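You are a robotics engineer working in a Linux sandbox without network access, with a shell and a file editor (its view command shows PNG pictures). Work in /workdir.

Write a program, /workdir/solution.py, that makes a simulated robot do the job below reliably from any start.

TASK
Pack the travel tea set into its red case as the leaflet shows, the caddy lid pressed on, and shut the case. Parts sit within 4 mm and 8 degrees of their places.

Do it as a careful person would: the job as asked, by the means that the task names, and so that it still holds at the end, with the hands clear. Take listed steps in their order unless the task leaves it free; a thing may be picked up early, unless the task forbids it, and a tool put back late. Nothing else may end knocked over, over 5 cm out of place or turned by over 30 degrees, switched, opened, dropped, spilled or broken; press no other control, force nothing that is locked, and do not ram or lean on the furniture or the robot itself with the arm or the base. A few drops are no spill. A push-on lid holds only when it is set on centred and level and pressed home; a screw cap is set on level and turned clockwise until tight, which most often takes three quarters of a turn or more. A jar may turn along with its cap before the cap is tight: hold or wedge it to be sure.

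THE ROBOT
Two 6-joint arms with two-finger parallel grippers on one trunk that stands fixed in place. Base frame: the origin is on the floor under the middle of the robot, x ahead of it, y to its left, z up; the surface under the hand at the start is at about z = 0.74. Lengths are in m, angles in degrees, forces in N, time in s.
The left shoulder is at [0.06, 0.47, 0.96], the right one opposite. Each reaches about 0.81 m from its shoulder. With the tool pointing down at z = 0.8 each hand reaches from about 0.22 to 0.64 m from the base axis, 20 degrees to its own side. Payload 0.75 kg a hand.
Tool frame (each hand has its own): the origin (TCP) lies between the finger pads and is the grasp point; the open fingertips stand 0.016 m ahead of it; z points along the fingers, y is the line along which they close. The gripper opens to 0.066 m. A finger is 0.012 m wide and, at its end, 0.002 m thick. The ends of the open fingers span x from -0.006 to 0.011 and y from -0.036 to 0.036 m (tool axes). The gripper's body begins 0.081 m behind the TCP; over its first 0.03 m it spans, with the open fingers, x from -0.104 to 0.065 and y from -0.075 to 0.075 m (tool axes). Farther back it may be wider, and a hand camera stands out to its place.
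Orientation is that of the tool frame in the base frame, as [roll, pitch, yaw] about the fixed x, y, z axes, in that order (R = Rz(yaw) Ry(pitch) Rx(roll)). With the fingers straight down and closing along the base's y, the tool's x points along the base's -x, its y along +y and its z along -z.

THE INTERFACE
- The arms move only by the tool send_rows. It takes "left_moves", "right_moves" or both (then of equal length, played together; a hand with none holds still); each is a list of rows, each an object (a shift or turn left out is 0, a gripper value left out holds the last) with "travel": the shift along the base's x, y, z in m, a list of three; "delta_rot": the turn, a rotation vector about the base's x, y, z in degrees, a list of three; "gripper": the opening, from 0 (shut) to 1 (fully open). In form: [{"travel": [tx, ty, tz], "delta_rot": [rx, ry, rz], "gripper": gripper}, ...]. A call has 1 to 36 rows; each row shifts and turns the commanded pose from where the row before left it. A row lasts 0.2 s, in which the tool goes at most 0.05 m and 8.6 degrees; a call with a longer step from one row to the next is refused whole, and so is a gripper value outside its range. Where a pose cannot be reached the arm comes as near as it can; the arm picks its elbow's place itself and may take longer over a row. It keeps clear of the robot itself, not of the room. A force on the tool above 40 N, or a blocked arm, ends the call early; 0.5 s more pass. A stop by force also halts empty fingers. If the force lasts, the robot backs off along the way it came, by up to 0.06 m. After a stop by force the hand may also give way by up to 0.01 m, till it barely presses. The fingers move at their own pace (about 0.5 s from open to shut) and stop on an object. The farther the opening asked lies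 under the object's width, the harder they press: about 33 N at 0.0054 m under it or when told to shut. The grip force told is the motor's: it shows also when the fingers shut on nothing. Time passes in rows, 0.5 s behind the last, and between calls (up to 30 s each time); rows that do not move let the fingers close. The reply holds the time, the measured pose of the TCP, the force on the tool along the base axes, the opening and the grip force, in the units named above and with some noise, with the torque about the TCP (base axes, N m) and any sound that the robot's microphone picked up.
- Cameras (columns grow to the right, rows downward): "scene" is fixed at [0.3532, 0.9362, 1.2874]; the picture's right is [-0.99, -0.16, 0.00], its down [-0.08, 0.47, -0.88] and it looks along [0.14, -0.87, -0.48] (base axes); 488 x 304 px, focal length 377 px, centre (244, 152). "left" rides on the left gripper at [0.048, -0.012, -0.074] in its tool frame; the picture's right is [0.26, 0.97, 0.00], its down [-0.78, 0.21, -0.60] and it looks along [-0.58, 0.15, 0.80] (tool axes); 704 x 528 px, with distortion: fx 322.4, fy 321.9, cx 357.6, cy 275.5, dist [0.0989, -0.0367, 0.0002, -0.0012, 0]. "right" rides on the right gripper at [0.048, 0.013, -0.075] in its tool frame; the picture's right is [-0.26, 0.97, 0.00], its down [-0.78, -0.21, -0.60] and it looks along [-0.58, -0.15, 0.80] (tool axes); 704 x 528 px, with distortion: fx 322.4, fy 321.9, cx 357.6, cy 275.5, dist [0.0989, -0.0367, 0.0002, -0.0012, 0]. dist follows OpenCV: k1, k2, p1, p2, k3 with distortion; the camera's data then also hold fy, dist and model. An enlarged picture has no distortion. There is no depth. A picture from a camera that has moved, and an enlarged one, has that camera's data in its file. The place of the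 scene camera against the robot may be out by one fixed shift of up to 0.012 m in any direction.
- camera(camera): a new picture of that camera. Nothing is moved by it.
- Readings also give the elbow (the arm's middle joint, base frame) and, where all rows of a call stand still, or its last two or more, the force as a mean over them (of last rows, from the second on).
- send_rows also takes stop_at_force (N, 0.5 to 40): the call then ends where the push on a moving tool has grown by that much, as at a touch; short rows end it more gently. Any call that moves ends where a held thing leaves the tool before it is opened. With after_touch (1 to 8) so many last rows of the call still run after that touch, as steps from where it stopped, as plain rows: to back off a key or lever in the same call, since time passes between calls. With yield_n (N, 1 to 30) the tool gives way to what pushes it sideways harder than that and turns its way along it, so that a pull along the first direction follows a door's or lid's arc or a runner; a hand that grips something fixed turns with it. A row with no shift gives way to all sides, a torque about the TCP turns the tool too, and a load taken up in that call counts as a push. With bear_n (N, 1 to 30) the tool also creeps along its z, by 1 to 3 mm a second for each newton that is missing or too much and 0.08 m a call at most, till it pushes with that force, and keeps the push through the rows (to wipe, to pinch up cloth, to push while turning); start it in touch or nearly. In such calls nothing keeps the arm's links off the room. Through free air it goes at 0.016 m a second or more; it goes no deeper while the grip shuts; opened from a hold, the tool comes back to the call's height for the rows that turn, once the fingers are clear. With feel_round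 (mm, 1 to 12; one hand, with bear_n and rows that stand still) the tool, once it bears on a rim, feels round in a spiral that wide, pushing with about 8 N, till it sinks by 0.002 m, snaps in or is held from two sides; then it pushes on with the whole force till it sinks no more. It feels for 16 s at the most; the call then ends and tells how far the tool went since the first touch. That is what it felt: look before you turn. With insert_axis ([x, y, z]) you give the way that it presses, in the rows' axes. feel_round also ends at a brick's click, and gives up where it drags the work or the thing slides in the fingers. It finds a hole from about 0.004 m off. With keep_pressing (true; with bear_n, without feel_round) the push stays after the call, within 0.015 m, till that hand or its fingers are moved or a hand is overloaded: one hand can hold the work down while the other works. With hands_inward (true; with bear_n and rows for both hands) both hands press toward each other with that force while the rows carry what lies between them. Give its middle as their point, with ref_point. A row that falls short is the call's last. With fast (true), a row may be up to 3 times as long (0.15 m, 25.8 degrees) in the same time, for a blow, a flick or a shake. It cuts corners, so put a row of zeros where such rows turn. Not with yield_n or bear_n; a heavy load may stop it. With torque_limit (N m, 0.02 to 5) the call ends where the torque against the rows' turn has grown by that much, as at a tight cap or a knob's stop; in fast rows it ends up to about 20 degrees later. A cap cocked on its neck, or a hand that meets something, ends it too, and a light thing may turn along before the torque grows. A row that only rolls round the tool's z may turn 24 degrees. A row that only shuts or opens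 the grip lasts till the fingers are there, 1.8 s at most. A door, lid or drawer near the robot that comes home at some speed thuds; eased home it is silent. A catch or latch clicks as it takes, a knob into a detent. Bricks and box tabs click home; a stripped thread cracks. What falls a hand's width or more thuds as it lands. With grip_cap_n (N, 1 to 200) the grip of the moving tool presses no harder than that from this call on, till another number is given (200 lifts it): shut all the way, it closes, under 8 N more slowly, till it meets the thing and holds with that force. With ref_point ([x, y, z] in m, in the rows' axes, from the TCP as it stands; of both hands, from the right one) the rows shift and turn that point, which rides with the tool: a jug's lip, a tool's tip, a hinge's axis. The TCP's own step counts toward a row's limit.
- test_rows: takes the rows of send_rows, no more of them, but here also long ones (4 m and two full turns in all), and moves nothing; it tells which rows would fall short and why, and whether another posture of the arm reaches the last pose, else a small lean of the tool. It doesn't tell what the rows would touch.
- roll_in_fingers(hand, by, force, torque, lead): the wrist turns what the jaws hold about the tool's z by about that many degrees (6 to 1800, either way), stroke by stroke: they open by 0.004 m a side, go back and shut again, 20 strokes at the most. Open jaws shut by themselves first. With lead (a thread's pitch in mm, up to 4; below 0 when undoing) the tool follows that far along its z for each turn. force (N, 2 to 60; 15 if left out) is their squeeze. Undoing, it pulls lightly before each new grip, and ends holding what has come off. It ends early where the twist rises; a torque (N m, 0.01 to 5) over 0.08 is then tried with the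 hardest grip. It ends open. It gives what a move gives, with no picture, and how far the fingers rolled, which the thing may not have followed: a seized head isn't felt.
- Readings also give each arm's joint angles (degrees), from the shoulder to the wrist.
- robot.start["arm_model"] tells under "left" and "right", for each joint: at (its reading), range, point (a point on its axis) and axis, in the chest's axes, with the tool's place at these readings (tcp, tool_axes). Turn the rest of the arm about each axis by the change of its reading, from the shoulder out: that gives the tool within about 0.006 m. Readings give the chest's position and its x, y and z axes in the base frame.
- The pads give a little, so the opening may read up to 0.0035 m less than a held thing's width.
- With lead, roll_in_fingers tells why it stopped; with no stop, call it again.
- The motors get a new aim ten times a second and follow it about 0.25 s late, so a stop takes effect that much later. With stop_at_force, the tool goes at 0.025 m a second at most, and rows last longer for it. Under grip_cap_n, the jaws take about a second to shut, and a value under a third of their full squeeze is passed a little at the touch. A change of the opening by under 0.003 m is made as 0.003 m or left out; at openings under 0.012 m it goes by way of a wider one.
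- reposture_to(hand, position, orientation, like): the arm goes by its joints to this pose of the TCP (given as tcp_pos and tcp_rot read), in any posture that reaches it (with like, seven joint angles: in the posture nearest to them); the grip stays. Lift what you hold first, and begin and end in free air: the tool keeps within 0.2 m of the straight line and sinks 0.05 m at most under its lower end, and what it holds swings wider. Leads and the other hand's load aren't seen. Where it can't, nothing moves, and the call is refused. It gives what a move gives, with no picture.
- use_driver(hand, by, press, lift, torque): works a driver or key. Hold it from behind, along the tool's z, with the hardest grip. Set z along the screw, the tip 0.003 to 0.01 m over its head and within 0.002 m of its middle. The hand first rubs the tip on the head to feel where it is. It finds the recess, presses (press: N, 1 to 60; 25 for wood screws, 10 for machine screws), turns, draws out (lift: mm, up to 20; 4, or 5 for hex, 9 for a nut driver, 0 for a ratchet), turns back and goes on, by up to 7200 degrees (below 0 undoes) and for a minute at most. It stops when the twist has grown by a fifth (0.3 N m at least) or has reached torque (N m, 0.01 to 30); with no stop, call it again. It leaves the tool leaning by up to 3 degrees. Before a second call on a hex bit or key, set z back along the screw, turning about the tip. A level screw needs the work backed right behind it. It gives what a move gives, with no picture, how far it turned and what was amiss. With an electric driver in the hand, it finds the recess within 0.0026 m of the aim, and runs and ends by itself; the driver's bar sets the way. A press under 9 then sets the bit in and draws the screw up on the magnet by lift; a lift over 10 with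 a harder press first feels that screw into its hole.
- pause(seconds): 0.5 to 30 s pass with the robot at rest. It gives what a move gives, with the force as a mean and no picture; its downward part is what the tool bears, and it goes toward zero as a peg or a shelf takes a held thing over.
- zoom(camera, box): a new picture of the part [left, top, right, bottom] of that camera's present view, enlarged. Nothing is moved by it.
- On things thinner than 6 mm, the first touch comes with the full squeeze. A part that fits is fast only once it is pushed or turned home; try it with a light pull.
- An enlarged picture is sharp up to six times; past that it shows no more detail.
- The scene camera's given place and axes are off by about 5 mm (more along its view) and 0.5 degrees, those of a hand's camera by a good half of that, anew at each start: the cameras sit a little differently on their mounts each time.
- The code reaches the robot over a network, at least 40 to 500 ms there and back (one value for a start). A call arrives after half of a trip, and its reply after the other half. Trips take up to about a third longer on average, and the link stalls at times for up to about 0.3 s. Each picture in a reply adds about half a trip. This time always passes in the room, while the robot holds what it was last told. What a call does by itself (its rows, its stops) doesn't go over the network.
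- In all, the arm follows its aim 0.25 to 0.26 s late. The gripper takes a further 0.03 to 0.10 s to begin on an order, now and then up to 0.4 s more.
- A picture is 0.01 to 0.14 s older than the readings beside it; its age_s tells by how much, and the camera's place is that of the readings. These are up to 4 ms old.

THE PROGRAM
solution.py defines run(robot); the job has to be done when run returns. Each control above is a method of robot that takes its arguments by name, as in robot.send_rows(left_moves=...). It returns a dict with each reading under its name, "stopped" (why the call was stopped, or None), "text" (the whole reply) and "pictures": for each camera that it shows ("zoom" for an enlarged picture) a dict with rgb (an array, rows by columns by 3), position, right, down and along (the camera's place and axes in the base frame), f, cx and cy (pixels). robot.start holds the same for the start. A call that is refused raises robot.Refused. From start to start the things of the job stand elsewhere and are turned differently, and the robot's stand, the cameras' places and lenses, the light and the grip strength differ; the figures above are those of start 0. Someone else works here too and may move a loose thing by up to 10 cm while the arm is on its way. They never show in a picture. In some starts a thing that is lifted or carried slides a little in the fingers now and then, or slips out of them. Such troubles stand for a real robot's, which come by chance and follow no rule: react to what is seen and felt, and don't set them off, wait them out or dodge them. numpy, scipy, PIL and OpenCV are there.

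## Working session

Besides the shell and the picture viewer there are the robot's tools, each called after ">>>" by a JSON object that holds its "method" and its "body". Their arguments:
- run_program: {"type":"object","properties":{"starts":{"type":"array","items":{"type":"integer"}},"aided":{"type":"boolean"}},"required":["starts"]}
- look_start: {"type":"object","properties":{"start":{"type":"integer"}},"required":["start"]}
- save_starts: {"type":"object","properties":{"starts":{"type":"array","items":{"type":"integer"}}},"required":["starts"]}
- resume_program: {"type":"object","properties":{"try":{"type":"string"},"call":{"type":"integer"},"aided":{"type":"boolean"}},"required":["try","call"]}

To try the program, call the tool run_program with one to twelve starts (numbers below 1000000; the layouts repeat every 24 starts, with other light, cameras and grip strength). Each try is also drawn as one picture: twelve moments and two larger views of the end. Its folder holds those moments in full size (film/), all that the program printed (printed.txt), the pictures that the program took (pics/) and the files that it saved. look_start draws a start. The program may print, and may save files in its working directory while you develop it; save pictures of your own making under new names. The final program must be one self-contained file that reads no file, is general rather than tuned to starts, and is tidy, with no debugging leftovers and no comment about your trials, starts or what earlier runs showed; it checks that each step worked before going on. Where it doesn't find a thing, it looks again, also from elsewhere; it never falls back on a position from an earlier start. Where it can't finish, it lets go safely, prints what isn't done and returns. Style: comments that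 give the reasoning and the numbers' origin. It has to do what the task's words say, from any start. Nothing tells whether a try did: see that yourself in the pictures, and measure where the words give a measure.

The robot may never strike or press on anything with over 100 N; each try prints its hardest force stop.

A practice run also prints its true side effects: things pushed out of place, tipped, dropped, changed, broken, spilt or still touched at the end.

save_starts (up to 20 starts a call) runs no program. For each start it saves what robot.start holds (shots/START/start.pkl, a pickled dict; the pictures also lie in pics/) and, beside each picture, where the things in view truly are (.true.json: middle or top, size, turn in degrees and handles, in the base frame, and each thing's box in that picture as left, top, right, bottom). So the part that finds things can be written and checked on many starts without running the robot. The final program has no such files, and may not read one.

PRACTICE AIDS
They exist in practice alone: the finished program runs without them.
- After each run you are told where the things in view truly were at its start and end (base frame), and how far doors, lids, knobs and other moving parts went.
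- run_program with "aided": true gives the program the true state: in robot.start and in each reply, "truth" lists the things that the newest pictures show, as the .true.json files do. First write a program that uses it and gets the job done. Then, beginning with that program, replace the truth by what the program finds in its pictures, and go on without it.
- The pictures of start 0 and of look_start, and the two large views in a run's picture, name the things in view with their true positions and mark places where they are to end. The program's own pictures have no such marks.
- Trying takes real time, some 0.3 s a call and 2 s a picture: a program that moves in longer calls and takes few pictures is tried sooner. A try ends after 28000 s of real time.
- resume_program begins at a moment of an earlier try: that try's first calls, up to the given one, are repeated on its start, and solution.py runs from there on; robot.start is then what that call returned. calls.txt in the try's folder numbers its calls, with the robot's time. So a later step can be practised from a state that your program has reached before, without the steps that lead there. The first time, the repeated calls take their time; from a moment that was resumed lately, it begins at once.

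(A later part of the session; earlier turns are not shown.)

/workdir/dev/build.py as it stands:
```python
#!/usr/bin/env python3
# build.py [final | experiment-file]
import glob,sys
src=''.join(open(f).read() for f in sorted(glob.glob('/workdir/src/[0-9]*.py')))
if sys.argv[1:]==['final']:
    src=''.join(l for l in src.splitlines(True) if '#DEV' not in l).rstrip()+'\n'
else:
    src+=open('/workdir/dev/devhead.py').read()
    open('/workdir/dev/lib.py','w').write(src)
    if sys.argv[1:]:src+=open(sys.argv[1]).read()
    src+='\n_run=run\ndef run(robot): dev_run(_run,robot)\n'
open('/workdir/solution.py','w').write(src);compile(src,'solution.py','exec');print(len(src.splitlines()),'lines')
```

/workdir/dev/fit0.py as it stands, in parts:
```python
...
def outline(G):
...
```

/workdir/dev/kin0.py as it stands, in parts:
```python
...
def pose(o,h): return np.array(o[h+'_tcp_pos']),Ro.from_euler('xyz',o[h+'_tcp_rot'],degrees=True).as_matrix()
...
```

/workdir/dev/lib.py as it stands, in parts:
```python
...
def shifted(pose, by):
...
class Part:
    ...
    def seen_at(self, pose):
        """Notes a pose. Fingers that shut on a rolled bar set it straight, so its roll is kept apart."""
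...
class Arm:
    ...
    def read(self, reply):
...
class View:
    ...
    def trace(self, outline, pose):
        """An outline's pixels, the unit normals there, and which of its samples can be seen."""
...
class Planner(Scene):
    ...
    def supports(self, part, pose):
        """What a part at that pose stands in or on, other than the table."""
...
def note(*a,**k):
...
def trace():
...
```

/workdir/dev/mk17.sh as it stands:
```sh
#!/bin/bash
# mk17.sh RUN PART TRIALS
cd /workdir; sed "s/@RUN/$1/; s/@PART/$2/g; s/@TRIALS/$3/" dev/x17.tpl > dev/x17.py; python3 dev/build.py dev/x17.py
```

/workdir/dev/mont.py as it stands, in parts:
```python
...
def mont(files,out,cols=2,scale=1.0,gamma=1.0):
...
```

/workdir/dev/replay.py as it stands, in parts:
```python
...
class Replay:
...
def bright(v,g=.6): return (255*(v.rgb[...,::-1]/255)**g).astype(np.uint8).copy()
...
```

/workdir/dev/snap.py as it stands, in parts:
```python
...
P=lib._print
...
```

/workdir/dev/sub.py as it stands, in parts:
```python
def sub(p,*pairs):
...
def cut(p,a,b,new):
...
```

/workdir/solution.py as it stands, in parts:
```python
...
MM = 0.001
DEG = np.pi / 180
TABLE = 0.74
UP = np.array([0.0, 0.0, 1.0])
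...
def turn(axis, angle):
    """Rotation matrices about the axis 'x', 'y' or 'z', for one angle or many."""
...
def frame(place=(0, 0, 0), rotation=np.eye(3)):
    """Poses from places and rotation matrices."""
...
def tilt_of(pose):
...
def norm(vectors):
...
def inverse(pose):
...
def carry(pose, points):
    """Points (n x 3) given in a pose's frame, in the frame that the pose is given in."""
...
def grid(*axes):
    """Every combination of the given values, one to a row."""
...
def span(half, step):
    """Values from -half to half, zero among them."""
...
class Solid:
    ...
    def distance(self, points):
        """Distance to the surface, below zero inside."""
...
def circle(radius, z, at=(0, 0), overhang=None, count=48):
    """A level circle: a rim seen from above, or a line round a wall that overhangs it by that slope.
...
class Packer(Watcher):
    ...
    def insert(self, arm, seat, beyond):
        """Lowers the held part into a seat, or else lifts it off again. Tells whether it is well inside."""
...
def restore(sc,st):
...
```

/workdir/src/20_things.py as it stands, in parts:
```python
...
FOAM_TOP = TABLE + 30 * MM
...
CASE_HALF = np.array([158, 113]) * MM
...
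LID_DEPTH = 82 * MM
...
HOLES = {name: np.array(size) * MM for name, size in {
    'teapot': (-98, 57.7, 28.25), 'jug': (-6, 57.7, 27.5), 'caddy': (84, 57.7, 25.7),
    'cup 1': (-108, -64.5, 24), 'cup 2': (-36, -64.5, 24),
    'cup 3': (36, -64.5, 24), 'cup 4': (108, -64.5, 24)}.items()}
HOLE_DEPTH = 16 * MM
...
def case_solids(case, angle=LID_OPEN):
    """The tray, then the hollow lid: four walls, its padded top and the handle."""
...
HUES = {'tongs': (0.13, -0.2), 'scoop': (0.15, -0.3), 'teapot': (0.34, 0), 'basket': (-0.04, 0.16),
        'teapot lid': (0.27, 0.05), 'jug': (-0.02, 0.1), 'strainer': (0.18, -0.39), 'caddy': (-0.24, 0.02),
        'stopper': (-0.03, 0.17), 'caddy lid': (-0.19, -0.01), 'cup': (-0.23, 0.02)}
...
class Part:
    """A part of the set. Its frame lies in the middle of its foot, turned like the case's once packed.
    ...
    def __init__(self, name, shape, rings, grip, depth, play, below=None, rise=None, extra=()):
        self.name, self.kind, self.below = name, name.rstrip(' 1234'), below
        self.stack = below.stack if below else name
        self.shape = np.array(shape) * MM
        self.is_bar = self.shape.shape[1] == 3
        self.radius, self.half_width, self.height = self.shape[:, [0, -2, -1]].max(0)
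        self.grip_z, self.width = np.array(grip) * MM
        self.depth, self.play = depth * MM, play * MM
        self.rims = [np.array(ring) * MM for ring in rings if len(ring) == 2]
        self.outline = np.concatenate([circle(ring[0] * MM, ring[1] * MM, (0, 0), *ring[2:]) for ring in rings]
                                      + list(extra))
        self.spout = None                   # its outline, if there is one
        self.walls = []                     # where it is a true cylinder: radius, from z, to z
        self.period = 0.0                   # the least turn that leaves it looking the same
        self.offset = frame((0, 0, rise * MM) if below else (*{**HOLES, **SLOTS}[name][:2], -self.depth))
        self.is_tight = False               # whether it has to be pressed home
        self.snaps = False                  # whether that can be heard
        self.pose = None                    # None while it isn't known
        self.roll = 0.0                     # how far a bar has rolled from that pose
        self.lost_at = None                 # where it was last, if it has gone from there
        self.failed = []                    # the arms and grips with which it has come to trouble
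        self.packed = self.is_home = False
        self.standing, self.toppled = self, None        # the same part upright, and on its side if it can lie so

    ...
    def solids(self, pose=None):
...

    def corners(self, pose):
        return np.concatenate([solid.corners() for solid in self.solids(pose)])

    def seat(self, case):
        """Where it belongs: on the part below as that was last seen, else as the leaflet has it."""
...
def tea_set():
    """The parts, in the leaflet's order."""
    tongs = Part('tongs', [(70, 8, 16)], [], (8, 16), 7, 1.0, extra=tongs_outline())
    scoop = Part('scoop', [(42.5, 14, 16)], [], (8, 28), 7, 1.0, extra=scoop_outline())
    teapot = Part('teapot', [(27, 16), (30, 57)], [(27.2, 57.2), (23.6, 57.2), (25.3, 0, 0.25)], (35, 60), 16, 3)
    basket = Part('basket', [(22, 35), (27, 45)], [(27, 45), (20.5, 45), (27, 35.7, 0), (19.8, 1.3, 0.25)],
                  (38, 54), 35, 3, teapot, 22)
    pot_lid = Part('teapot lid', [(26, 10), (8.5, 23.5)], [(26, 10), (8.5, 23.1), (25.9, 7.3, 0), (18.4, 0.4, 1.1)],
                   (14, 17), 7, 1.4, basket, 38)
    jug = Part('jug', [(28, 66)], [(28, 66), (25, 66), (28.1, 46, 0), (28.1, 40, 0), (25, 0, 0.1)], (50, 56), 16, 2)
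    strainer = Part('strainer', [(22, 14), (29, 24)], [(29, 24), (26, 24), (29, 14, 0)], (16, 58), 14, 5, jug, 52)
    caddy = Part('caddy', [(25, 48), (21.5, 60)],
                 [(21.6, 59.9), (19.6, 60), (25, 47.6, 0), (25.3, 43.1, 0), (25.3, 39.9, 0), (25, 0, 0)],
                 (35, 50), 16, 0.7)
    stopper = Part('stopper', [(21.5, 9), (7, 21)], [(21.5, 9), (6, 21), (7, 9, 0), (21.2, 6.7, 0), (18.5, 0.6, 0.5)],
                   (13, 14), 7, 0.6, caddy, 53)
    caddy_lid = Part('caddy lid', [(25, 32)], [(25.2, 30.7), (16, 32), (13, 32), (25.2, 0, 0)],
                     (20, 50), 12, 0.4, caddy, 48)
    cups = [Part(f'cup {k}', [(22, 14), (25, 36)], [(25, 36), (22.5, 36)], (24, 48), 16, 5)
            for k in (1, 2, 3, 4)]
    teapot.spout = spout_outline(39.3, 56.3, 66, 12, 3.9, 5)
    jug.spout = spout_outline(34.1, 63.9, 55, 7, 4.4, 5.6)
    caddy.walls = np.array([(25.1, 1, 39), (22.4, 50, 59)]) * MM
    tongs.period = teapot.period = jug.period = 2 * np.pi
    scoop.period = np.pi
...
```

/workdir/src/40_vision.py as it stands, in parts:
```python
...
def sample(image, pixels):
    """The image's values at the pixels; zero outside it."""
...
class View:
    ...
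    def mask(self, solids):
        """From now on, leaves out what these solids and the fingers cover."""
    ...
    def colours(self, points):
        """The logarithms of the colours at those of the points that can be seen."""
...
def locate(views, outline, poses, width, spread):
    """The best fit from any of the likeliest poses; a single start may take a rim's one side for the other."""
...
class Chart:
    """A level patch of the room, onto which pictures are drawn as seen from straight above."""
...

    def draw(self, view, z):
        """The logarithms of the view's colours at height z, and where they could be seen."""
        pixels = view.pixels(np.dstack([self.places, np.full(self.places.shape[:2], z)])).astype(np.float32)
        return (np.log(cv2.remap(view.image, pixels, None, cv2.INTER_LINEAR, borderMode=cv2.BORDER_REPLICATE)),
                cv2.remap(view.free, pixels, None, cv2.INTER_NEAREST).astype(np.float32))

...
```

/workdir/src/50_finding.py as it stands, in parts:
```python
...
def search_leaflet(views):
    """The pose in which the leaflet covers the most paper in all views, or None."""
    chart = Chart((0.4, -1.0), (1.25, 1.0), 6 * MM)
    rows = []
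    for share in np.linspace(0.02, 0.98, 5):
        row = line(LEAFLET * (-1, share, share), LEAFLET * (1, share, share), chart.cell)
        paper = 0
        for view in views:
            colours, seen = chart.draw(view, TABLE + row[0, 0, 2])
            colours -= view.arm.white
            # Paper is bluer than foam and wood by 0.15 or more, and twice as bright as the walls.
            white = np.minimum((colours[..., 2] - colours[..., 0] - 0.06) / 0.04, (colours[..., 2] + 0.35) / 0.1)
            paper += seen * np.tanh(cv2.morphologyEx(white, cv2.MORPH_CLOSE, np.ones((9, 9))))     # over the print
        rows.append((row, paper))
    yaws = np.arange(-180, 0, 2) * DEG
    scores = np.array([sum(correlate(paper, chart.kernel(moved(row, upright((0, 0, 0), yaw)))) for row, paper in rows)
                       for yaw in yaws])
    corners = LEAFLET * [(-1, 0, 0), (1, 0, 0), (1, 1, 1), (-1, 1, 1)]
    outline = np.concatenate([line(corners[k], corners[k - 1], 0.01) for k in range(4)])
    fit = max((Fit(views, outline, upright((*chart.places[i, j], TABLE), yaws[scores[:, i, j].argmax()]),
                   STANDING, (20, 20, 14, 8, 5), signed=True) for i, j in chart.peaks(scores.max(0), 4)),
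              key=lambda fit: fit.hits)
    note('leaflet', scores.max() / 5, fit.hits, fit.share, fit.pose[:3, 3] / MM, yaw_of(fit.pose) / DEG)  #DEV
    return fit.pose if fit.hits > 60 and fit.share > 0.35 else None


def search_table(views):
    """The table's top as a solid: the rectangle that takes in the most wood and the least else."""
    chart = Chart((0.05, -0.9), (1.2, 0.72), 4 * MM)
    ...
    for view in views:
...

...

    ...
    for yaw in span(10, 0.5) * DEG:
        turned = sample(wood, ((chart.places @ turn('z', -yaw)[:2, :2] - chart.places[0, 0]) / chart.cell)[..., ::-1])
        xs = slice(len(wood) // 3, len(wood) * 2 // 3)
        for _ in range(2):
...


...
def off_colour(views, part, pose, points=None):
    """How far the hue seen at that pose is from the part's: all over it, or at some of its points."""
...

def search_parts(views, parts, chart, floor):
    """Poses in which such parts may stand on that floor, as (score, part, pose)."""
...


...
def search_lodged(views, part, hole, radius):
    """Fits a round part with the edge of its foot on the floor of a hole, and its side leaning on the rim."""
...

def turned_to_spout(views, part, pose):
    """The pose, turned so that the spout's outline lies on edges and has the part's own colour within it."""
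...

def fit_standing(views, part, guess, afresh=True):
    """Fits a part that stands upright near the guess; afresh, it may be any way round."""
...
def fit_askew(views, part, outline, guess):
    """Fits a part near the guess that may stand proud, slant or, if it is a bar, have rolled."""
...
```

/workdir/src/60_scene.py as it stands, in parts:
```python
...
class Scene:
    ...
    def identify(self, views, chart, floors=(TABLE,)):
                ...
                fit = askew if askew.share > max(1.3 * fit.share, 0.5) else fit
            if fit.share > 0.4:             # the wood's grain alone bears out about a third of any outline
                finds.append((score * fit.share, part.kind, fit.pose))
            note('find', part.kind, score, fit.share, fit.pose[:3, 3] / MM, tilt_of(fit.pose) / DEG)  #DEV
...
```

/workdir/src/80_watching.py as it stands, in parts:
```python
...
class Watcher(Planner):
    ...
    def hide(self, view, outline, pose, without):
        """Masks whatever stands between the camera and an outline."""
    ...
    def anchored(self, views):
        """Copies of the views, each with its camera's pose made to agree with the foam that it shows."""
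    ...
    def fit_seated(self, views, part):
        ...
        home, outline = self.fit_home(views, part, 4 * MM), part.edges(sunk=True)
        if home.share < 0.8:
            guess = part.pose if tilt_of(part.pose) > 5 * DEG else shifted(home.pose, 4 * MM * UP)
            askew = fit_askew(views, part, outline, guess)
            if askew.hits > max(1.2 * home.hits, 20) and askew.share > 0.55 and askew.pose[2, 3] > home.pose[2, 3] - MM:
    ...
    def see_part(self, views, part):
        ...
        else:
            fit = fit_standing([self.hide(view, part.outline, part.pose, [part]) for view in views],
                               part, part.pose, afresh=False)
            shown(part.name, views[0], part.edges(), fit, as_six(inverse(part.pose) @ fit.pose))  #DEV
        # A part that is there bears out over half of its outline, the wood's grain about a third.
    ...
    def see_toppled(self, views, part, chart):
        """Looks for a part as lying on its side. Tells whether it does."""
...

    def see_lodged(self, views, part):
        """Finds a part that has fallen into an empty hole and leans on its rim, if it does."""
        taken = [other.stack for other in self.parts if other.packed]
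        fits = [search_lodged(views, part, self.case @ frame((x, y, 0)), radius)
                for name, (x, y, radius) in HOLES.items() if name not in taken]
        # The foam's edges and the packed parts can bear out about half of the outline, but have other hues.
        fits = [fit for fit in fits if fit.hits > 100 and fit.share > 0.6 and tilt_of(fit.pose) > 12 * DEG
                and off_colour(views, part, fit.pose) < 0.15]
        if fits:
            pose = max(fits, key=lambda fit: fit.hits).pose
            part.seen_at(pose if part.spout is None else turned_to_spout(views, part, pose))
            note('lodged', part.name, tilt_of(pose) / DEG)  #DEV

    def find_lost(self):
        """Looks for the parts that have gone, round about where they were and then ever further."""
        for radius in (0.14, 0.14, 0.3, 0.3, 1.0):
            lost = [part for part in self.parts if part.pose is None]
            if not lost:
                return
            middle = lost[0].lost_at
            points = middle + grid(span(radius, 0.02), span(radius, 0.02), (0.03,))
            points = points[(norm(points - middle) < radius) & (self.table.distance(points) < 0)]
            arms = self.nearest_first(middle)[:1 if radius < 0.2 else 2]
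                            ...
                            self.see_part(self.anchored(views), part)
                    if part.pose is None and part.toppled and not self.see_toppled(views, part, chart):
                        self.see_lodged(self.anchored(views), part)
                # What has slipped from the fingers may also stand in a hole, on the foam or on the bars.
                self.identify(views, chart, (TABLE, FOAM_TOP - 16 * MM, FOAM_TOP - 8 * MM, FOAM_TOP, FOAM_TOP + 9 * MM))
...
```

```bash
cd /workdir && cp keep/solution_b.py solution.py; awk '/dropped teapot lid \(0, -16/{f=1} f' runs/054_start130/notes.txt | grep -v "see case\|  low" | cut -c1-130 | head -40; cat dev/show.py; sed -n 1,175p src/70_planning.py
```

```text
[148] ===== dropped teapot lid (0, -16) t 757.30 
[161]   see teapot lid 101/348 [0.7,2.2,-0.,-0.,0.,-0.] 
[161] hue 0.09 
[167]   see teapot lid 119/345 [0.5,2.2,0.,-0.,0.,-0.] 
[167] hue 0.13 
[167] find teapot lid 0.22 0.43 [511.57,-100.52,768.13] 0.02 
[180]   see teapot lid 205/555 [0.2,2.9,-0.,-0.,0.,-0.] 
[180] hue 0.08 
[193]   see teapot lid 195/518 [1.3,3.1,-0.,-0.,0.,0.] 
[193] hue 0.09 
[221]   see teapot lid 125/427 [0.1,2.7,-0.,-0.,0.,-0.] 
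[221] hue 0.06 
[221] find teapot lid 0.23 0.53 [516.64,-192.52,760.37] 0.06 
[221] taken teapot lid 0.12 
[221] ===== pack teapot lid t 910.90 
[221] plan teapot lid right cost=0.59 direct=0.59 grip=[0.,20.,0.] via=None
[224]   see teapot lid 0/0 [-6.,-6.,0.,0.,0.,0.] 
[224] hue 1.00 
[224] PRINT Trouble: the teapot lid is not where it was 
[234] find teapot lid 0.25 0.58 [516.51,-192.54,760.09] 0.03 
[234] find teapot lid 0.23 0.56 [516.59,-192.37,759.11] 0.03 
[234] taken teapot lid 0.15 
[234] ===== pack teapot lid' t 954.00 
[234] plan teapot lid right cost=1.22 direct=1.22 grip=[0.,-25.,0.] via=None
[236]   see teapot lid 0/0 [-6.,-6.,-0.,0.,0.,0.] 
[236] hue 1.00 
[236] PRINT Trouble: the teapot lid is not where it was 
[246] find teapot lid 0.25 0.56 [516.89,-192.58,759.86] 0.03 
[246] find teapot lid 0.25 0.55 [517.06,-192.37,758.27] 0.03 
[246] taken teapot lid 0.14 
[246] ===== pack teapot lid'' t 980.70 
[246] plan teapot lid right cost=1.22 direct=1.22 grip=[0.,30.,0.] via=None
[248]   see teapot lid 0/0 [-6.,-6.,0.,0.,0.,0.] 
[248] hue 1.00 
[248] PRINT Trouble: the teapot lid is not where it was 
[258] find teapot lid 0.24 0.61 [517.02,-192.47,759.9] 0.03 
[258] find teapot lid 0.23 0.59 [517.31,-192.27,758.21] 0.03 
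[258] taken teapot lid 0.15 
[258] ===== pack teapot lid''' t 1005.40 
[258] plan teapot lid right cost=1.23 direct=1.23 grip=[0.,20.,0.] via=None
# show.py RUN cols scale call[:x0,y0,x1,y1] ...   overlays of the fits made in those pictures
from replay import *
from mont import mont
import sys
R=Replay(sys.argv[1]);ims=[];sc=float(sys.argv[3])
for a in sys.argv[4:]:
    a,*box=a.split(':');i=max(c for c in R.calls if c<int(a));im=cv2.imread(R.file[i]);im=(255*(im/255)**.6).astype(np.uint8)
    x0,y0,x1,y1=map(int,box[0].split(',')) if box else (0,0,704,528)
    im=cv2.resize(im[y0:y1,x0:x1],None,fx=sc,fy=sc,interpolation=cv2.INTER_CUBIC if sc>1 else cv2.INTER_AREA)
    restore(R.scene,R.keep['snap'][i]);v=R.view(i)
    for c,label,pts,pose,hits,share in R.keep['fits']:
        if c==i:
            for q in (v.pixels(carry(pose,pts))+.5-(x0,y0))*sc-.5:cv2.circle(im,tuple(np.int32(np.round(q))),1,(0,255,0) if label in('held','case') else (0,0,255),-1)
    cv2.putText(im,a,(3,14),0,.5,(0,255,255));ims.append(im)
mont(ims,'/workdir/dev/m.png',int(sys.argv[2]))


# ---------------------------------------------------------------- choosing grips

HOVER = 22 * MM                             # how far above a thing the hand stops to look


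@functools.cache
def grips_for(part):
    """Tool poses, in the part's frame, in which it can be held, and how awkward each is."""
    tilts = np.arange(-45, 56, 5) * DEG
    if part.is_bar:
        # Past 25 degrees of lean, the far finger would pass over the tongs.
        leans = span(40 if part.kind == 'scoop' else 25, 5) * DEG
        ways = grid(np.arange(0, part.period - DEG, np.pi), tilts, leans, span(0.4, 0.4) * part.radius)
    elif part.spout is not None:
        ways = grid(np.r_[span(60, 7.5) - 90, span(60, 7.5) + 90] * DEG, tilts, (0,), (0,))
    elif isinstance(part, Toppled):
        ways = grid((0, np.pi), tilts, (0,), (part.grip_x,))
    else:
        ways = grid((0,), tilts, (0,), (0,))
    heading, tilt, lean, along = ways.T
    # Fingers that lean take the scoop by its near wall, which leans the same way.
    aside = -11.5 * MM * np.sign(lean) * (np.abs(lean) > 7 * DEG) * (part.kind == 'scoop')
    # The lower end of a tilted fingertip is what grips a bar's flat side, and it has to clear a knob's plate.
    has_knob = part.width < 0.02 and not part.is_bar
    places = np.c_[along, aside, part.grip_z + (4 * part.is_bar + 1.5 * has_knob) * MM * np.abs(np.sin(tilt))]
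    grips = frame(places, tool_rotation(heading, tilt, lean)) @ frame(-PAD)
    # With a little tilt the camera sees both the foot of the part and what is under it.
    # A thin knob, though, would swing into line with the fingers.
    best_tilt = 0 if has_knob else 10 * DEG
    # The picture ends 43 mm from the fingers; only with both ends in it can a bar be placed lengthwise.
    unseen = part.is_bar * np.maximum(part.radius + np.cos(heading) * along - 43 * MM, 0)
    awkward = ((1 + part.is_tight) * ((tilt - best_tilt) / (30 * DEG)) ** 2
               + np.abs(lean) / (10 * DEG) + np.abs(along) / 0.08 + np.minimum(unseen / 0.02, 1.3))
    if part.spout is not None:              # the fingers have to pass it on their way down
        fingers = np.concatenate([finger_corners(part.width, side, np.arange(0, 50, 4)) for side in (-1, 1)])
        passing = carry(grips, fingers)[:, None] + grid((0,), (0,), np.arange(0, 0.03, 0.005))[:, None]
        clear = part.solids(np.eye(4))[-1].distance(passing).min((1, 2)) > 4 * MM
        grips, awkward = grips[clear], awkward[clear]
    return grips, awkward


def width_in(part, grip):
    """How wide the part is where that grip takes it: off its middle, that is its 3 mm wall."""
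    return 3 * MM if abs(carry(grip, PAD[None])[0, 1]) > 6 * MM else part.width


def settled(part, grips):
    """The grips as they are once the part is lifted: it rolls until it lies flat against the fingers."""
    lean = np.arcsin(grips[:, 2, 1])
    roll = np.clip(lean, -7 * DEG, 7 * DEG) * (part.kind == 'scoop') - lean     # the slant of the scoop's wall
    rotations = Rotation.from_rotvec(np.cross(grips[:, :3, 1], UP) * (roll / np.cos(lean))[:, None]).as_matrix()
    return frame(carry(grips, PAD[None])[:, 0], rotations @ grips[:, :3, :3]) @ frame(-PAD)


def opening_for(width):
    return min(width + 13 * MM, FULL_OPEN)


def clear_of(part, tools):
    """From a grip, the tool pose with the fingertips just above the part."""
    return shifted(tools, (part.height - part.grip_z + 9 * MM) * UP)


def backed_off(part, tools):
    """From a grip, the tool pose from which to look at the part: back along the camera's line of sight."""
    return clear_of(part, tools) @ frame(HOVER * np.array([0.44, 0, -0.9]))


class Planner(Scene):
    """Chooses which hand takes a part and how, and where to set it down for another grip."""

    def cramp(self, arm, stations, solids, opening, spare=1.0, fine=False):
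        """How cramped the arm is over some stations (stations x choices x pose); infinite if it can't be there.

        A plan is made with something to spare, as the move itself will come out a little different.
        For fine work it counts more that the arm isn't stretched, for then it moves in jerks.
        """
        leeway = arm.leeway(stations).min(0)
        cramp = np.full(len(leeway), np.inf)
        near = leeway > (4 * spare - 3) * DEG
        if near.any():
            room = np.min([arm.clearance(tools[near], solids, opening) for tools in stations], 0)
            twist = np.abs(arm.joints_for(stations[0][near])[:, 5])
            stretch = np.maximum(1 - leeway[near] / (15 * DEG), 0)
            cramp[near] = np.where(room < spare * 3 * MM, np.inf, 3 * np.maximum(1 - room / (12 * MM), 0) ** 2
                                   + (6 if fine else 2) * stretch ** 2 + 0.15 * twist)
        return cramp

    def strain(self, arm, part, pose, grips, spare=1.0):
        """For each grip, how cramped it is with the part at that pose.

        The part may be turned in any way that leaves it looking the same; the best turns are returned too.
        """
        turns = upright((0, 0, 0), np.arange(0, 359 * DEG, part.period or 10 * DEG))
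        tools = (pose @ turns @ grips[:, None]).reshape(-1, 4, 4)
        stations = np.array([tools, shifted(tools, (part.depth + HOVER) * UP), backed_off(part, tools)])
        supports = self.supports(part, pose)
        strain = self.cramp(arm, stations, self.solids([part] + supports), opening_for(part.width),
                            spare, fine=bool(supports))
        if supports:                        # they only leave room for fingers that don't lean
            strain[np.abs(tools[:, 2, 1]) > np.sin(10 * DEG)] = np.inf
        strain = strain.reshape(len(grips), -1)
        return strain.min(1), turns[strain.argmin(1)]

    def at_seat(self, part, pose):
        return part is part.standing and norm((pose - part.seat(self.case))[:2, 3]) < 0.02

    def supports(self, part, pose):
        """What a part at that pose stands in or on, other than the table."""
        if part.below is not None and self.at_seat(part, pose):
            return [part.below] + self.supports(part.below, pose)
        return ['tray'] * int(pose[2, 3] > TABLE + 9 * MM)

    def grips_at(self, part, pose, usable=slice(None)):
        """For each arm and each of the part's grips, what it costs at that pose."""
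        grips, awkward = grips_for(part)
        costs = np.full((2, len(grips)), np.inf)
        costs[:, usable] = [self.strain(arm, part, pose, grips[usable])[0] for arm in self.arms]
        return costs + awkward

    def seating(self, part):
        """The same at the part's seat. Past 45 degrees of tilt the camera sees that edge on."""
        grips, awkward = grips_for(part)
        if isinstance(part, Toppled):       # it is only to be stood up, in a grip that the standing part has too
            tilt = np.arctan2(*-(inverse(part.rest) @ grips)[:, 2, :3:2].T)
            return np.tile(np.where(np.abs(tilt - 5 * DEG) < 51 * DEG, awkward + tilt ** 2, np.inf), (2, 1))
        grazing = grips[:, 2, 0] < -np.sin(47 * DEG)
        return (self.grips_at(part, part.seat(self.case), np.abs(grips[:, 2, 1]) < 0.01)
                + np.where(grazing, np.inf if part.play < MM else 0.5, 0))

    def retaking(self, arm, part, pose, costs):
        """About the least that it costs to take a part from a pose, if its grips have these costs besides."""
        order = np.argsort(costs)[:np.isfinite(costs).sum()]
        for some in (order[:25], order[::3]) if part.period else (order[:3], order):
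            least = np.min(costs[some] + self.strain(arm, part, pose, grips_for(part)[0][some])[0])
            if np.isfinite(least):
                break
        return least

    def stopover(self, part, arm, grips, costs, onward):
        """The best free place on the table for a part that is brought in one of these grips.

        onward tells what each arm and grip cost for the step after.
        Returns the whole cost, the grip's number and the part's pose there.
        """
        takers = np.flatnonzero(np.isfinite(onward).any(1))
        best = (np.inf, 0, None)
        if len(takers) == 0:
            return best
        places = grid(np.arange(0.22, 0.72, 0.01), span(0.62, 0.01), [TABLE + 0.01] * (4 if part.period else 1))
        poses = upright(places - 0.01 * UP, self.random.uniform(-np.pi, np.pi, len(places)))
        # The part lies within its half width of these points.
        core = carry(poses, grid(np.unique(span(1, 0.5) * (part.radius - part.half_width)),
                                 (0, -0.015)[:1 + (part.spout is not None)], (0.01, 0.05)))
        room = np.min([solid.distance(core) for solid in self.solids(without=[part])]
                      + [5 * MM - self.table.distance(core)], (0, 2)) - part.half_width
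        ranges = np.array([norm((places - who.shoulder)[:, :2]) for who in self.arms])
        # Beyond 0.56 m from a shoulder the hand has to tilt more and more.
        stretch = np.maximum(ranges - 0.56, 0) / 0.1
        hassle = 2 * np.maximum(1 - room / 0.04, 0) + norm(places - part.pose[:3, 3]) + norm(
            places - part.seat(self.case)[:3, 3])
        promise = hassle + stretch[self.arms.index(arm)] ** 2 + stretch[takers].min(0) ** 2
        promise += self.random.uniform(0, 1.5, len(places)) + np.where(room > 12 * MM, 0, np.inf)
        for tried, k in enumerate(np.argsort(promise)[:min(np.isfinite(promise).sum(), 500)]):
            if tried > (150 if part.period else 40) and np.isfinite(best[0]):
                break
            pose = poses[k]
            there = costs + self.strain(arm, part, pose, grips)[0] + hassle[k]
            if there.min() + onward.min() < best[0]:
                away = min(self.retaking(self.arms[t], part, pose, onward[t]) for t in takers)
                best = min(best, (there.min() + away, there.argmin(), pose), key=lambda plan: plan[0])
        return best
```

```bash
cd /workdir && cat dev/sub.py && sed -n 1,125p src/10_geometry.py | grep -n "^def \|^class \|    def " ; grep -n "\.shape\b" src/*.py | grep -v "places.shape\|image.shape\|votes.shape\|gaps.shape\|pixels.shape\|seating.shape\|costs.shape\|score.shape\|self.shape = pic\|lens" | cut -c1-170; sed -n '/^class Solid/,/^def [a-z]/p' src/10_geometry.py
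```

```text
def sub(p,*pairs):
    p='/workdir/src/'+p;s=open(p).read()
    for a,b in zip(pairs[::2],pairs[1::2]):
        assert s.count(a)==1,(p,a,s.count(a)); s=s.replace(a,b)
    open(p,'w').write(s)
def cut(p,a,b,new):
    p='/workdir/src/'+p;s=open(p).read();i=s.index(a);j=s.index(b,i) if b else len(s)
    open(p,'w').write(s[:i]+new+s[j:])
27:class Trouble(Exception):
33:def turn(axis, angle):
46:def frame(place=(0, 0, 0), rotation=np.eye(3)):
54:def upright(place, yaw=0.0):
58:def yaw_of(pose):
62:def tilt_of(pose):
66:def wrap(angle, period=2 * np.pi):
70:def norm(vectors):
74:def inverse(pose):
79:def carry(pose, points):
84:def shifted(pose, by):
88:def small_move(six):
94:def as_six(pose):
98:def straight(start, end, step):
105:def grid(*axes):
110:def span(half, step):
118:class Solid:
121:    def __init__(self, pose, half, is_round=False):
125:    def between(cls, pose, low, high, is_round=False):
src/10_geometry.py:38:    matrix = np.zeros(angle.shape + (3, 3))
src/10_geometry.py:49:    pose = np.zeros(np.broadcast_shapes(place.shape[:-1], rotation.shape[:-2]) + (4, 4))
src/20_things.py:88:        self.shape = np.array(shape) * MM
src/20_things.py:89:        self.is_bar = self.shape.shape[1] == 3
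src/20_things.py:90:        self.radius, self.half_width, self.height = self.shape[:, [0, -2, -1]].max(0)
src/20_things.py:117:        feet = np.r_[0, self.shape[:-1, -1]]
src/20_things.py:119:                  for size, foot in zip(self.shape, feet)]
src/20_things.py:159:        self.shape = np.array([(self.radius, self.height)])
src/30_arm.py:149:        gaps = np.full(points.shape[:2], 0.05)      # more room than this is of no interest
src/40_vision.py:25:        mask = np.ones(self.shape, np.uint8)
src/50_finding.py:78:        widest = part.shape[part.shape[:, 0].argmax()]
src/50_finding.py:126:    foot_radius = part.shape[0, 0] - 2 * MM             # the parts taper toward the foot
class Solid:
    """A box, or a cylinder about its z axis, given by its middle's pose and half sizes."""

    def __init__(self, pose, half, is_round=False):
        self.pose, self.half, self.is_round = pose, np.asarray(half, float), is_round

    @classmethod
    def between(cls, pose, low, high, is_round=False):
        low, high = np.array(low, float), np.array(high, float)
        return cls(pose @ frame((low + high) / 2), (high - low) / 2, is_round)

    def local(self, points):
        return (points - self.pose[:3, 3]) @ self.pose[:3, :3]

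    def distance(self, points):
        """Distance to the surface, below zero inside."""
        inner = np.abs(self.local(points))
        if self.is_round:
            over = [np.hypot(inner[..., 0], inner[..., 1]) - self.half[0], inner[..., 2] - self.half[2]]
        else:
            over = [inner[..., k] - self.half[k] for k in range(3)]
        return np.sqrt(sum(np.maximum(o, 0) ** 2 for o in over)) + np.minimum(np.maximum.reduce(over), 0)

    def corners(self):
        if not self.is_round:
            return carry(self.pose, grid((-1, 1), (-1, 1), (-1, 1)) * self.half)
        angle, side = grid(np.arange(16) * np.pi / 8, (-1, 1)).T
        return carry(self.pose, np.c_[np.cos(angle), np.sin(angle), side] * self.half)

    def hides(self, eye, points):
        """Whether the solid's box stands between the eye and each point."""
        start = self.local(eye)
        way = self.local(points) - start + 1e-9
        first, second = (-self.half - start) / way, (self.half - start) / way
        enter, leave = np.minimum(first, second).max(-1), np.maximum(first, second).min(-1)
        return (enter < leave) & (enter < 1) & (leave > 0)


# An outline is an array of edge samples: n x (point, direction along the edge, facing) x 3.
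# An edge is only looked for from the side that it faces.

def circle(radius, z, at=(0, 0), overhang=None, count=48):
```

```bash
cd /workdir && cat > /tmp/e1.py <<'EOF'
import sys;sys.path.insert(0,'/workdir/dev')
from sub import *
sub('20_things.py',
"""    pot_lid = Part('teapot lid', [(26, 10), (8.5, 23.5)], [(26, 10), (8.5, 23.1), (25.9, 7.3, 0), (18.4, 0.4, 1.1)],
                   (14, 17), 7, 1.4, basket, 38)
""","""    pot_lid = Part('teapot lid', [(19, 7), (26, 10), (8.5, 23.5)],
                   [(26, 10), (8.5, 23.1), (25.9, 7.3, 0), (18.4, 0.4, 1.1)], (14, 17), 7, 1.4, basket, 38)
""",
"""    stopper = Part('stopper', [(21.5, 9), (7, 21)], [(21.5, 9), (6, 21), (7, 9, 0), (21.2, 6.7, 0), (18.5, 0.6, 0.5)],
                   (13, 14), 7, 0.6, caddy, 53)
""","""    stopper = Part('stopper', [(19, 7), (21.5, 9), (7, 21)],
                   [(21.5, 9), (6, 21), (7, 9, 0), (21.2, 6.7, 0), (18.5, 0.6, 0.5)], (13, 14), 7, 0.6, caddy, 53)
""",
"""        self.outline = np.concatenate([circle(ring[0] * MM""",
"""        # Where two rims lie at the very top, the inner one is the opening.
        self.bore = min([radius for radius, z in self.rims[1:] if z - self.rims[0][1] < MM], default=0.0)
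        self.outline = np.concatenate([circle(ring[0] * MM""",
"""    def corners(self, pose):
        return np.concatenate([solid""",
'''    def underside(self):
        """Points all over what a round part can rest on: its foot, its walls and their steps."""
        rings, inner, foot = [], 0.0, 0.0
        for radius, top in self.shape:
            if radius > inner:
                rings += [(step, foot) for step in np.arange(radius, inner, -3 * MM)]
                rings += [(radius, z) for z in np.arange(top, foot, -4 * MM)]
            inner, foot = radius, top
        return np.concatenate([circle(*ring, count=36)[:, 0] for ring in rings])

    def corners(self, pose):
        return np.concatenate([solid''')
sub('50_finding.py',
'''def turned_to_spout(views, part, pose):''',
'''def search_resting(views, part, middle, chart, relief):
    """Fits a round part as resting on the relief, within 9 cm of a place and slanted by up to 60 degrees."""
    places, slants = grid(span(90, 3), span(90, 3)) * MM, grid(span(60, 10), span(60, 10), (0,)) * DEG
    places = middle[:2] + places[norm(places) < 0.09]
    rim = part.rims[0][1] * UP              # it shows best, so the steps are kept small there
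    poses, underside = [], part.underside() - rim
    for slant in Rotation.from_rotvec(slants[norm(slants) < 61 * DEG]).as_matrix():
        points = underside @ slant.T
        heights = np.max(chart.at(relief, places[:, None] + points[:, :2]) - points[:, 2], 1)
        poses.append(frame(np.c_[places, heights], slant) @ frame(-rim))
    poses = np.concatenate(poses)
    # Hues are much quicker to try than edges, and leave a tenth of the poses.
    inside = np.r_[circle(0.7 * part.radius, 0, count=6)[:, 0] + 0.9 * rim, [0.7 * part.height * UP]]
    votes, count = 0, 1
    for view in views:
        pixels = view.pixels(carry(poses, inside))
        seen = sample(view.free, pixels)
        votes += np.sum(seen * likeness(np.log(sample(view.image, pixels) + 1) - view.arm.white, part), 1)
        count += seen.sum(1)
    poses = poses[np.argsort(-votes / count)[:len(poses) // 10]]
    return locate(views, part.outline, poses, 3, [2 * MM] * 3 + [4 * DEG] * 3)


def turned_to_spout(views, part, pose):''',
'''def search_parts(views, parts, chart, floor):''',
'''def likeness(colours, part):
    """From 0 to 1: how like the part's hue these colours are, given as logarithms with the foam as white."""
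    return np.exp(-(norm(colours[..., ::2] - colours[..., 1:2] - HUES[part.kind]) / 0.12) ** 2)


def search_parts(views, parts, chart, floor):''',
'''        colours -= view.arm.white
        votes += seen * np.exp(-(norm(colours[..., ::2] - colours[..., 1:2] - HUES[part.kind]) / 0.12) ** 2)
''','''        votes += seen * likeness(colours - view.arm.white, part)
''',
'''        turned = sample(wood, ((chart.places @ turn('z', -yaw)[:2, :2] - chart.places[0, 0]) / chart.cell)[..., ::-1])
''','''        turned = chart.at(wood, chart.places @ turn('z', -yaw)[:2, :2])
''')
sub('40_vision.py',
'''    def draw(self, view, z):''',
'''    def at(self, layer, places):
        """The values of a layer over the chart, at any places."""
        return sample(layer, ((places - self.places[0, 0]) / self.cell)[..., ::-1])

    def draw(self, view, z):''')
sub('80_watching.py',
'''    def find_lost(self):''',
'''    def relief(self, chart):
        """For each cell of a chart, the height of what a falling part would land on."""
        places = np.dstack([chart.places, np.zeros(chart.places.shape[:2])])
        x, y, _ = np.moveaxis(carry(inverse(self.case), places), -1, 0)
        # The open lid's lower wall makes a shelf behind the tray.
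        on_case = (np.abs(x) < CASE_HALF[0]) & (y > -CASE_HALF[1]) & (y < CASE_HALF[1] + LID_DEPTH)
        heights = np.where(on_case, FOAM_TOP, TABLE)
        for hole in HOLES.values():
            heights[np.hypot(x - hole[0], y - hole[1]) < hole[2]] -= HOLE_DEPTH
        for part in self.parts:
            for solid in [] if part.pose is None else part.solids():
                places[..., 2] = solid.pose[2, 3]
                covered = (solid.distance(places) < 0) & (norm(chart.places - solid.pose[:2, 3]) >= part.bore)
                heights[covered] = np.maximum(heights[covered], solid.corners()[:, 2].max())
        return heights.astype(np.float32)

    def find_lost(self):''')
EOF
python3 /tmp/e1.py && python3 dev/build.py && cp keep/solution_b.py solution.py && cat > dev/t110.py <<'EOF'
# t110.py RUN part call call call ... : resting search offline
from snap import *
import time
run,name=sys.argv[1:3];calls=list(map(int,sys.argv[3:]))
R=Replay(run);sc=R.scene;sc.__class__=Packer
views=[]
for c in calls:
    i=max(k for k in R.calls if k<c);restore(sc,R.keep['snap'][i]);v=R.view(i);views.append(v.mask(case_solids(sc.case,sc.lid_angle)[1:]))
part=[p for p in sc.parts if p.name==name][0];part.pose=None
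views=sc.anchored(views)
middle=part.seat(sc.case)[:3,3]+(0.01,-0.03,0)
t=time.time();chart=Chart(middle-.16,middle+.16,MM);rel=sc.relief(chart);P('relief',time.time()-t)
fit=search_resting(views,part,middle,chart,rel);P(time.time()-t,fit.hits,fit.share,tilt_of(fit.pose)/DEG,np.round((inverse(part.seat(sc.case))@fit.pose)[:3,3]/MM,1),off_colour(views,part,fit.pose))
P([(p.name,round(p.bore/MM,1)) for p in sc.parts])
EOF
cd dev && python3 t110.py 054_start130 "teapot lid" 157 159 161; python3 t110.py 054_start130 "teapot lid" 163 165 167; python3 t110.py 054_start130 "teapot lid" 176 178 180 174 172 170
```

```text
2742 lines
relief 0.12640118598937988
6.861547470092773 102 0.3434343434343434 49.69373985683958 [ 74.1 -56.3 -30.8] 0.1757171434232446
[('tongs', 0.0), ('scoop', 0.0), ('teapot', np.float64(23.6)), ('basket', np.float64(20.5)), ('teapot lid', 0.0), ('jug', np.float64(25.0)), ('strainer', np.float64(26.0)), ('caddy', np.float64(19.6)), ('stopper', 0.0), ('caddy lid', 0.0), ('cup 1', np.float64(22.5)), ('cup 2', np.float64(22.5)), ('cup 3', np.float64(22.5)), ('cup 4', np.float64(22.5))]
relief 0.10967874526977539
6.730814218521118 93 0.3309608540925267 50.434866335481345 [ 65.9 -80.7 -33. ] 0.1665987895519455
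[('tongs', 0.0), ('scoop', 0.0), ('teapot', np.float64(23.6)), ('basket', np.float64(20.5)), ('teapot lid', 0.0), ('jug', np.float64(25.0)), ('strainer', np.float64(26.0)), ('caddy', np.float64(19.6)), ('stopper', 0.0), ('caddy lid', 0.0), ('cup 1', np.float64(22.5)), ('cup 2', np.float64(22.5)), ('cup 3', np.float64(22.5)), ('cup 4', np.float64(22.5))]
relief 0.11539435386657715
9.427772998809814 113 0.4829059829059829 47.48870875391548 [ 61.9 -81.5 -33.6] 0.11423712018285367
[('tongs', 0.0), ('scoop', 0.0), ('teapot', np.float64(23.6)), ('basket', np.float64(20.5)), ('teapot lid', 0.0), ('jug', np.float64(25.0)), ('strainer', np.float64(26.0)), ('caddy', np.float64(19.6)), ('stopper', 0.0), ('caddy lid', 0.0), ('cup 1', np.float64(22.5)), ('cup 2', np.float64(22.5)), ('cup 3', np.float64(22.5)), ('cup 4', np.float64(22.5))]
```

```bash
cd /workdir/dev && cat > t111.py <<'EOF'
from snap import *
from mont import mont
run,name=sys.argv[1:3];off=np.array(eval(sys.argv[3]))*MM;calls=list(map(int,sys.argv[4:]))
R=Replay(run);sc=R.scene;sc.__class__=Packer
views=[]
for c in calls:
    i=max(k for k in R.calls if k<c);restore(sc,R.keep['snap'][i]);v=R.view(i);views.append(v.mask(case_solids(sc.case,sc.lid_angle)[1:]))
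part=[p for p in sc.parts if p.name==name][0];part.pose=None
views=sc.anchored(views)
pose=part.seat(sc.case)@frame(off)
fit=locate(views,part.outline,pose@frame(grid(*[span(3,1)*MM]*3)),2,[2*MM]*3+[4*DEG]*3)
P(fit.hits,fit.share,np.round((inverse(part.seat(sc.case))@fit.pose)[:3,3]/MM,1),off_colour(views,part,fit.pose))
ims=[]
for v in views:
    c=v.pixels(carry(fit.pose,np.array([[0,0,.01]])))[0].astype(int);im=np.pad(bright(v),((90,90),(90,90),(0,0)))
    im=cv2.resize(im[c[1]:c[1]+180,c[0]:c[0]+180],None,fx=2.2,fy=2.2)
    px,_,seen=v.trace(part.outline,fit.pose)
    for q in (px[seen]+.5-c+90)*2.2-.5:cv2.circle(im,tuple(np.int32(q)),1,(0,255,0),-1)
    ims.append(im)
    inside = np.r_[circle(0.7 * part.radius, 0, count=6)[:, 0] + 0.9 * part.rims[0][1]*UP, [0.7 * part.height * UP]]
    col=v.colours(carry(fit.pose,inside))-v.arm.white;P(np.round(col[:,::2]-col[:,1:2],2).tolist())
mont(ims,'/workdir/dev/m.png',3)
EOF
python3 t111.py 054_start130 "teapot lid" "(-7,-17,7)" 157 159 161 163 165 167
```

```text
169 0.9135135135135135 [ -8.1 -15.6   6.9] 0.04110336142626711
[]
[]
[[0.33000001311302185, 0.05999999865889549], [0.4000000059604645, -0.0]]
[[0.30000001192092896, 0.07000000029802322], [0.3400000035762787, 0.03999999910593033]]
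[[0.3100000023841858, 0.07000000029802322], [0.36000001430511475, 0.029999999329447746]]
[[0.2199999988079071, 0.10999999940395355], [0.3100000023841858, 0.07999999821186066]]
```

View /workdir/dev/m.png

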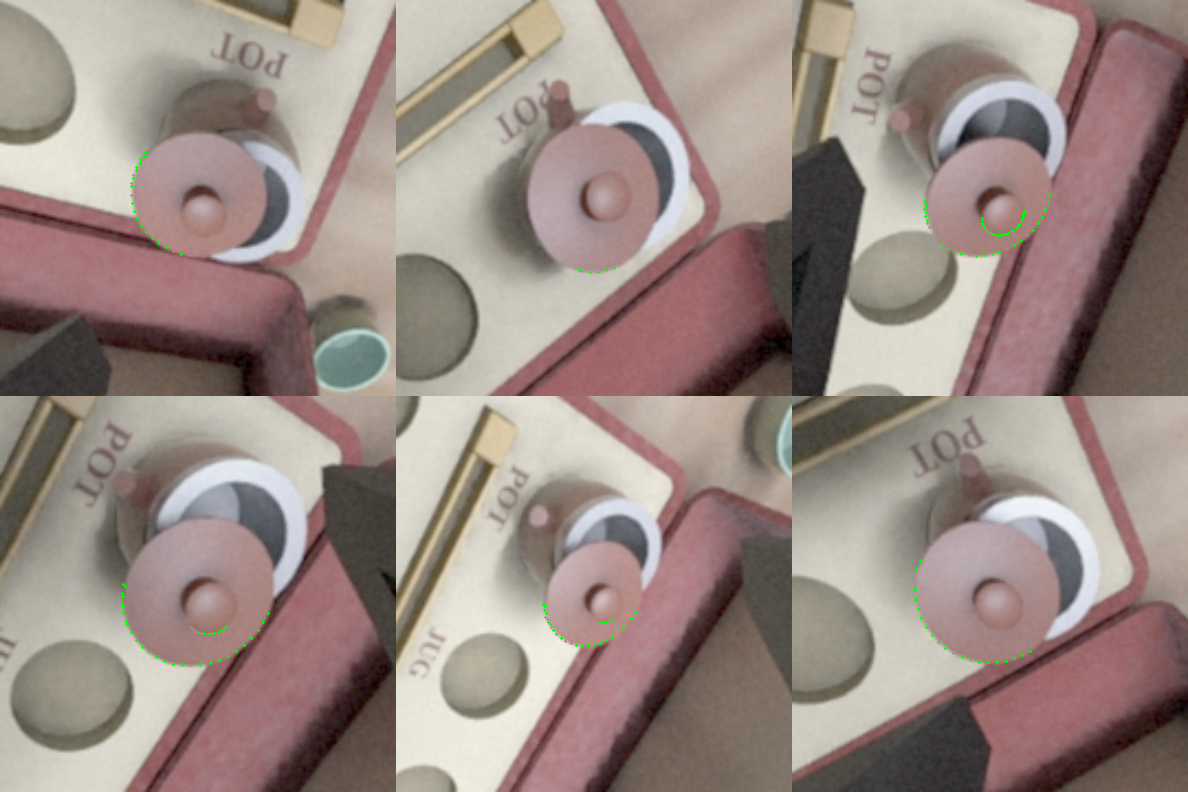

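```bash
cd /workdir/dev && sed -i 's/^views=sc.anchored(views)/views=[v.mask([]) for v in sc.anchored(views)]/; /bore/d' t110.py t111.py && python3 t110.py 054_start130 "teapot lid" 157 159 161; python3 t110.py 054_start130 "teapot lid" 163 165 167; python3 t110.py 054_start130 "teapot lid" 176 178 180 174 172 170;  python3 t110.py 054_start130 "stopper" 157 159 161;  python3 t110.py 054_start130 "jug" 157 159 161; python3 t110.py 054_start130 "strainer" 163 165 167
```

```text
relief 0.1099085807800293
6.959765911102295 292 0.8414985590778098 0.6942627031764774 [ -8.3 -15.7   7. ] 0.04064062883613022
relief 0.10397744178771973
6.573660850524902 281 0.8144927536231884 1.0546951443945265 [ -8.3 -15.5   7.4] 0.040983079384689855
relief 0.09660863876342773
8.841469764709473 113 0.4829059829059829 47.48870875391548 [ 61.9 -81.5 -33.6] 0.11423712018285367
relief 0.09186792373657227
6.546470403671265 175 0.5087209302325582 59.6691240743805 [-17.4  28.1 -21.7] 0.16485760492740995
relief 0.09573602676391602
10.647515535354614 123 0.2633832976445396 50.1491770646816 [-14.1 -33.2  37.3] 0.10195117485610866
relief 0.0926055908203125
7.631728410720825 96 0.4383561643835616 61.91720698156507 [ 66.6 -83.8  -9.7] 0.1386396313317349
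```

```bash
cd /workdir && cat > /tmp/e2.py <<'EOF'
import sys;sys.path.insert(0,'/workdir/dev')
from sub import *
s=open('/workdir/src/80_watching.py').read()
i=s.index('    def relief(self, chart):');j=s.index('    def find_lost(self):');relief=s[i:j]
cut('80_watching.py','    def see_lodged(self, views, part):','    def find_lost(self):',relief+'''    def see_lodged(self, views, part):
        """Finds a part that leans in an empty hole or has come to rest on other things, if it has."""
        taken = [other.stack for other in self.parts if other.packed]
        fits = [search_lodged(views, part, self.case @ frame((x, y, 0)), radius)
                for name, (x, y, radius) in HOLES.items() if part.toppled and name not in taken]
        # The foam's edges and the packed parts can bear out about half of the outline, but have other hues.
        fits = [fit for fit in fits if tilt_of(fit.pose) > 12 * DEG and off_colour(views, part, fit.pose) < 0.15]
        chart, views = Chart(part.lost_at - 0.16, part.lost_at + 0.16, MM), [view.mask([]) for view in views]
        fit = search_resting(views, part, chart, self.relief(chart))
        note('resting', part.name, fit.hits, fit.share, tilt_of(fit.pose) / DEG, (inverse(part.seat(self.case)) @ fit.pose)[:3, 3] / MM, off_colour(views, part, fit.pose))  #DEV
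        is_another = any(other.kind == part.kind and norm(other.pose[:3, 3] - fit.pose[:3, 3]) < 0.01
                         for other in self.parts if other.pose is not None)
        just_stands = tilt_of(fit.pose) < 12 * DEG and not self.supports(part, fit.pose)
        if not (is_another or just_stands) and off_colour(views, part, fit.pose) < 0.15:
            fits.append(fit)
        fits = [fit for fit in fits if fit.hits > 100 and fit.share > 0.6]
        if fits:
            pose = max(fits, key=lambda fit: fit.hits).pose
            part.seen_at(pose if part.spout is None else turned_to_spout(views, part, pose))
            note('lodged', part.name, tilt_of(pose) / DEG)  #DEV

''')
sub('80_watching.py',
"""                    if part.pose is None and part.toppled and not self.see_toppled(views, part, chart):
                        self.see_lodged(self.anchored(views), part)
""","""                    if part.pose is None and not (part.is_bar or part.toppled and self.see_toppled(views, part, chart)):
                        self.see_lodged(self.anchored(views), part)
""",
"""        if home.share < 0.8:
            guess = part.pose if tilt_of(part.pose) > 5 * DEG else shifted(home.pose, 4 * MM * UP)
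""","""        if not part.is_bar and norm((part.pose - part.seat(self.case))[:2, 3]) > 8 * MM:    # more than any play
            return fit_askew(views, part, outline, part.pose)
        if home.share < 0.8:
            guess = part.pose if tilt_of(part.pose) > 5 * DEG else shifted(home.pose, 4 * MM * UP)
""",
"""            fit = fit_standing([self.hide(view, part.outline, part.pose, [part]) for view in views],
                               part, part.pose, afresh=False)
""","""            # What it lies on or in would mask all of it.
            beneath = ['tray'] + [other for other in self.parts if other.packed]
            without = [part] + beneath * bool(self.supports(part, part.pose))
            fit = fit_standing([self.hide(view, part.outline, part.pose, without) for view in views],
                               part, part.pose, afresh=False)
""")
sub('50_finding.py',
'''def search_resting(views, part, middle, chart, relief):
    """Fits a round part as resting on the relief, within 9 cm of a place and slanted by up to 60 degrees."""''',
'''def search_resting(views, part, chart, relief):
    """Fits a round part as resting on the relief, within 9 cm of where it was lost and slanted by up to 60 degrees."""''',
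'places = middle[:2] + places','places = part.lost_at[:2] + places')
sub('60_scene.py',
"""            if fit.share > 0.4:             # the wood's grain alone bears out about a third of any outline
""","""            # The wood's grain bears out about a third of any outline. A hole's edge does more, but has the foam's hue.
            if fit.share > 0.4 and (pose[2, 3] == TABLE or off_colour(views, part, fit.pose) < 0.2):
""")
EOF
python3 /tmp/e2.py && sed -i 's/^middle=.*/middle=part.lost_at=part.seat(sc.case)[:3,3]+(0.01,-0.03,0)/; s/search_resting(views,part,middle,/search_resting(views,part,/' dev/t110.py && dev/mk17.sh 053_start130 "teapot lid" "{'teapot lid':[(0,-16),(-8,-10),(-22,-12)],'jug':[(-4,-9),(-10,-20)],'strainer':[(0,-10),(-8,-20)]}"
```

```text
2790 lines
```

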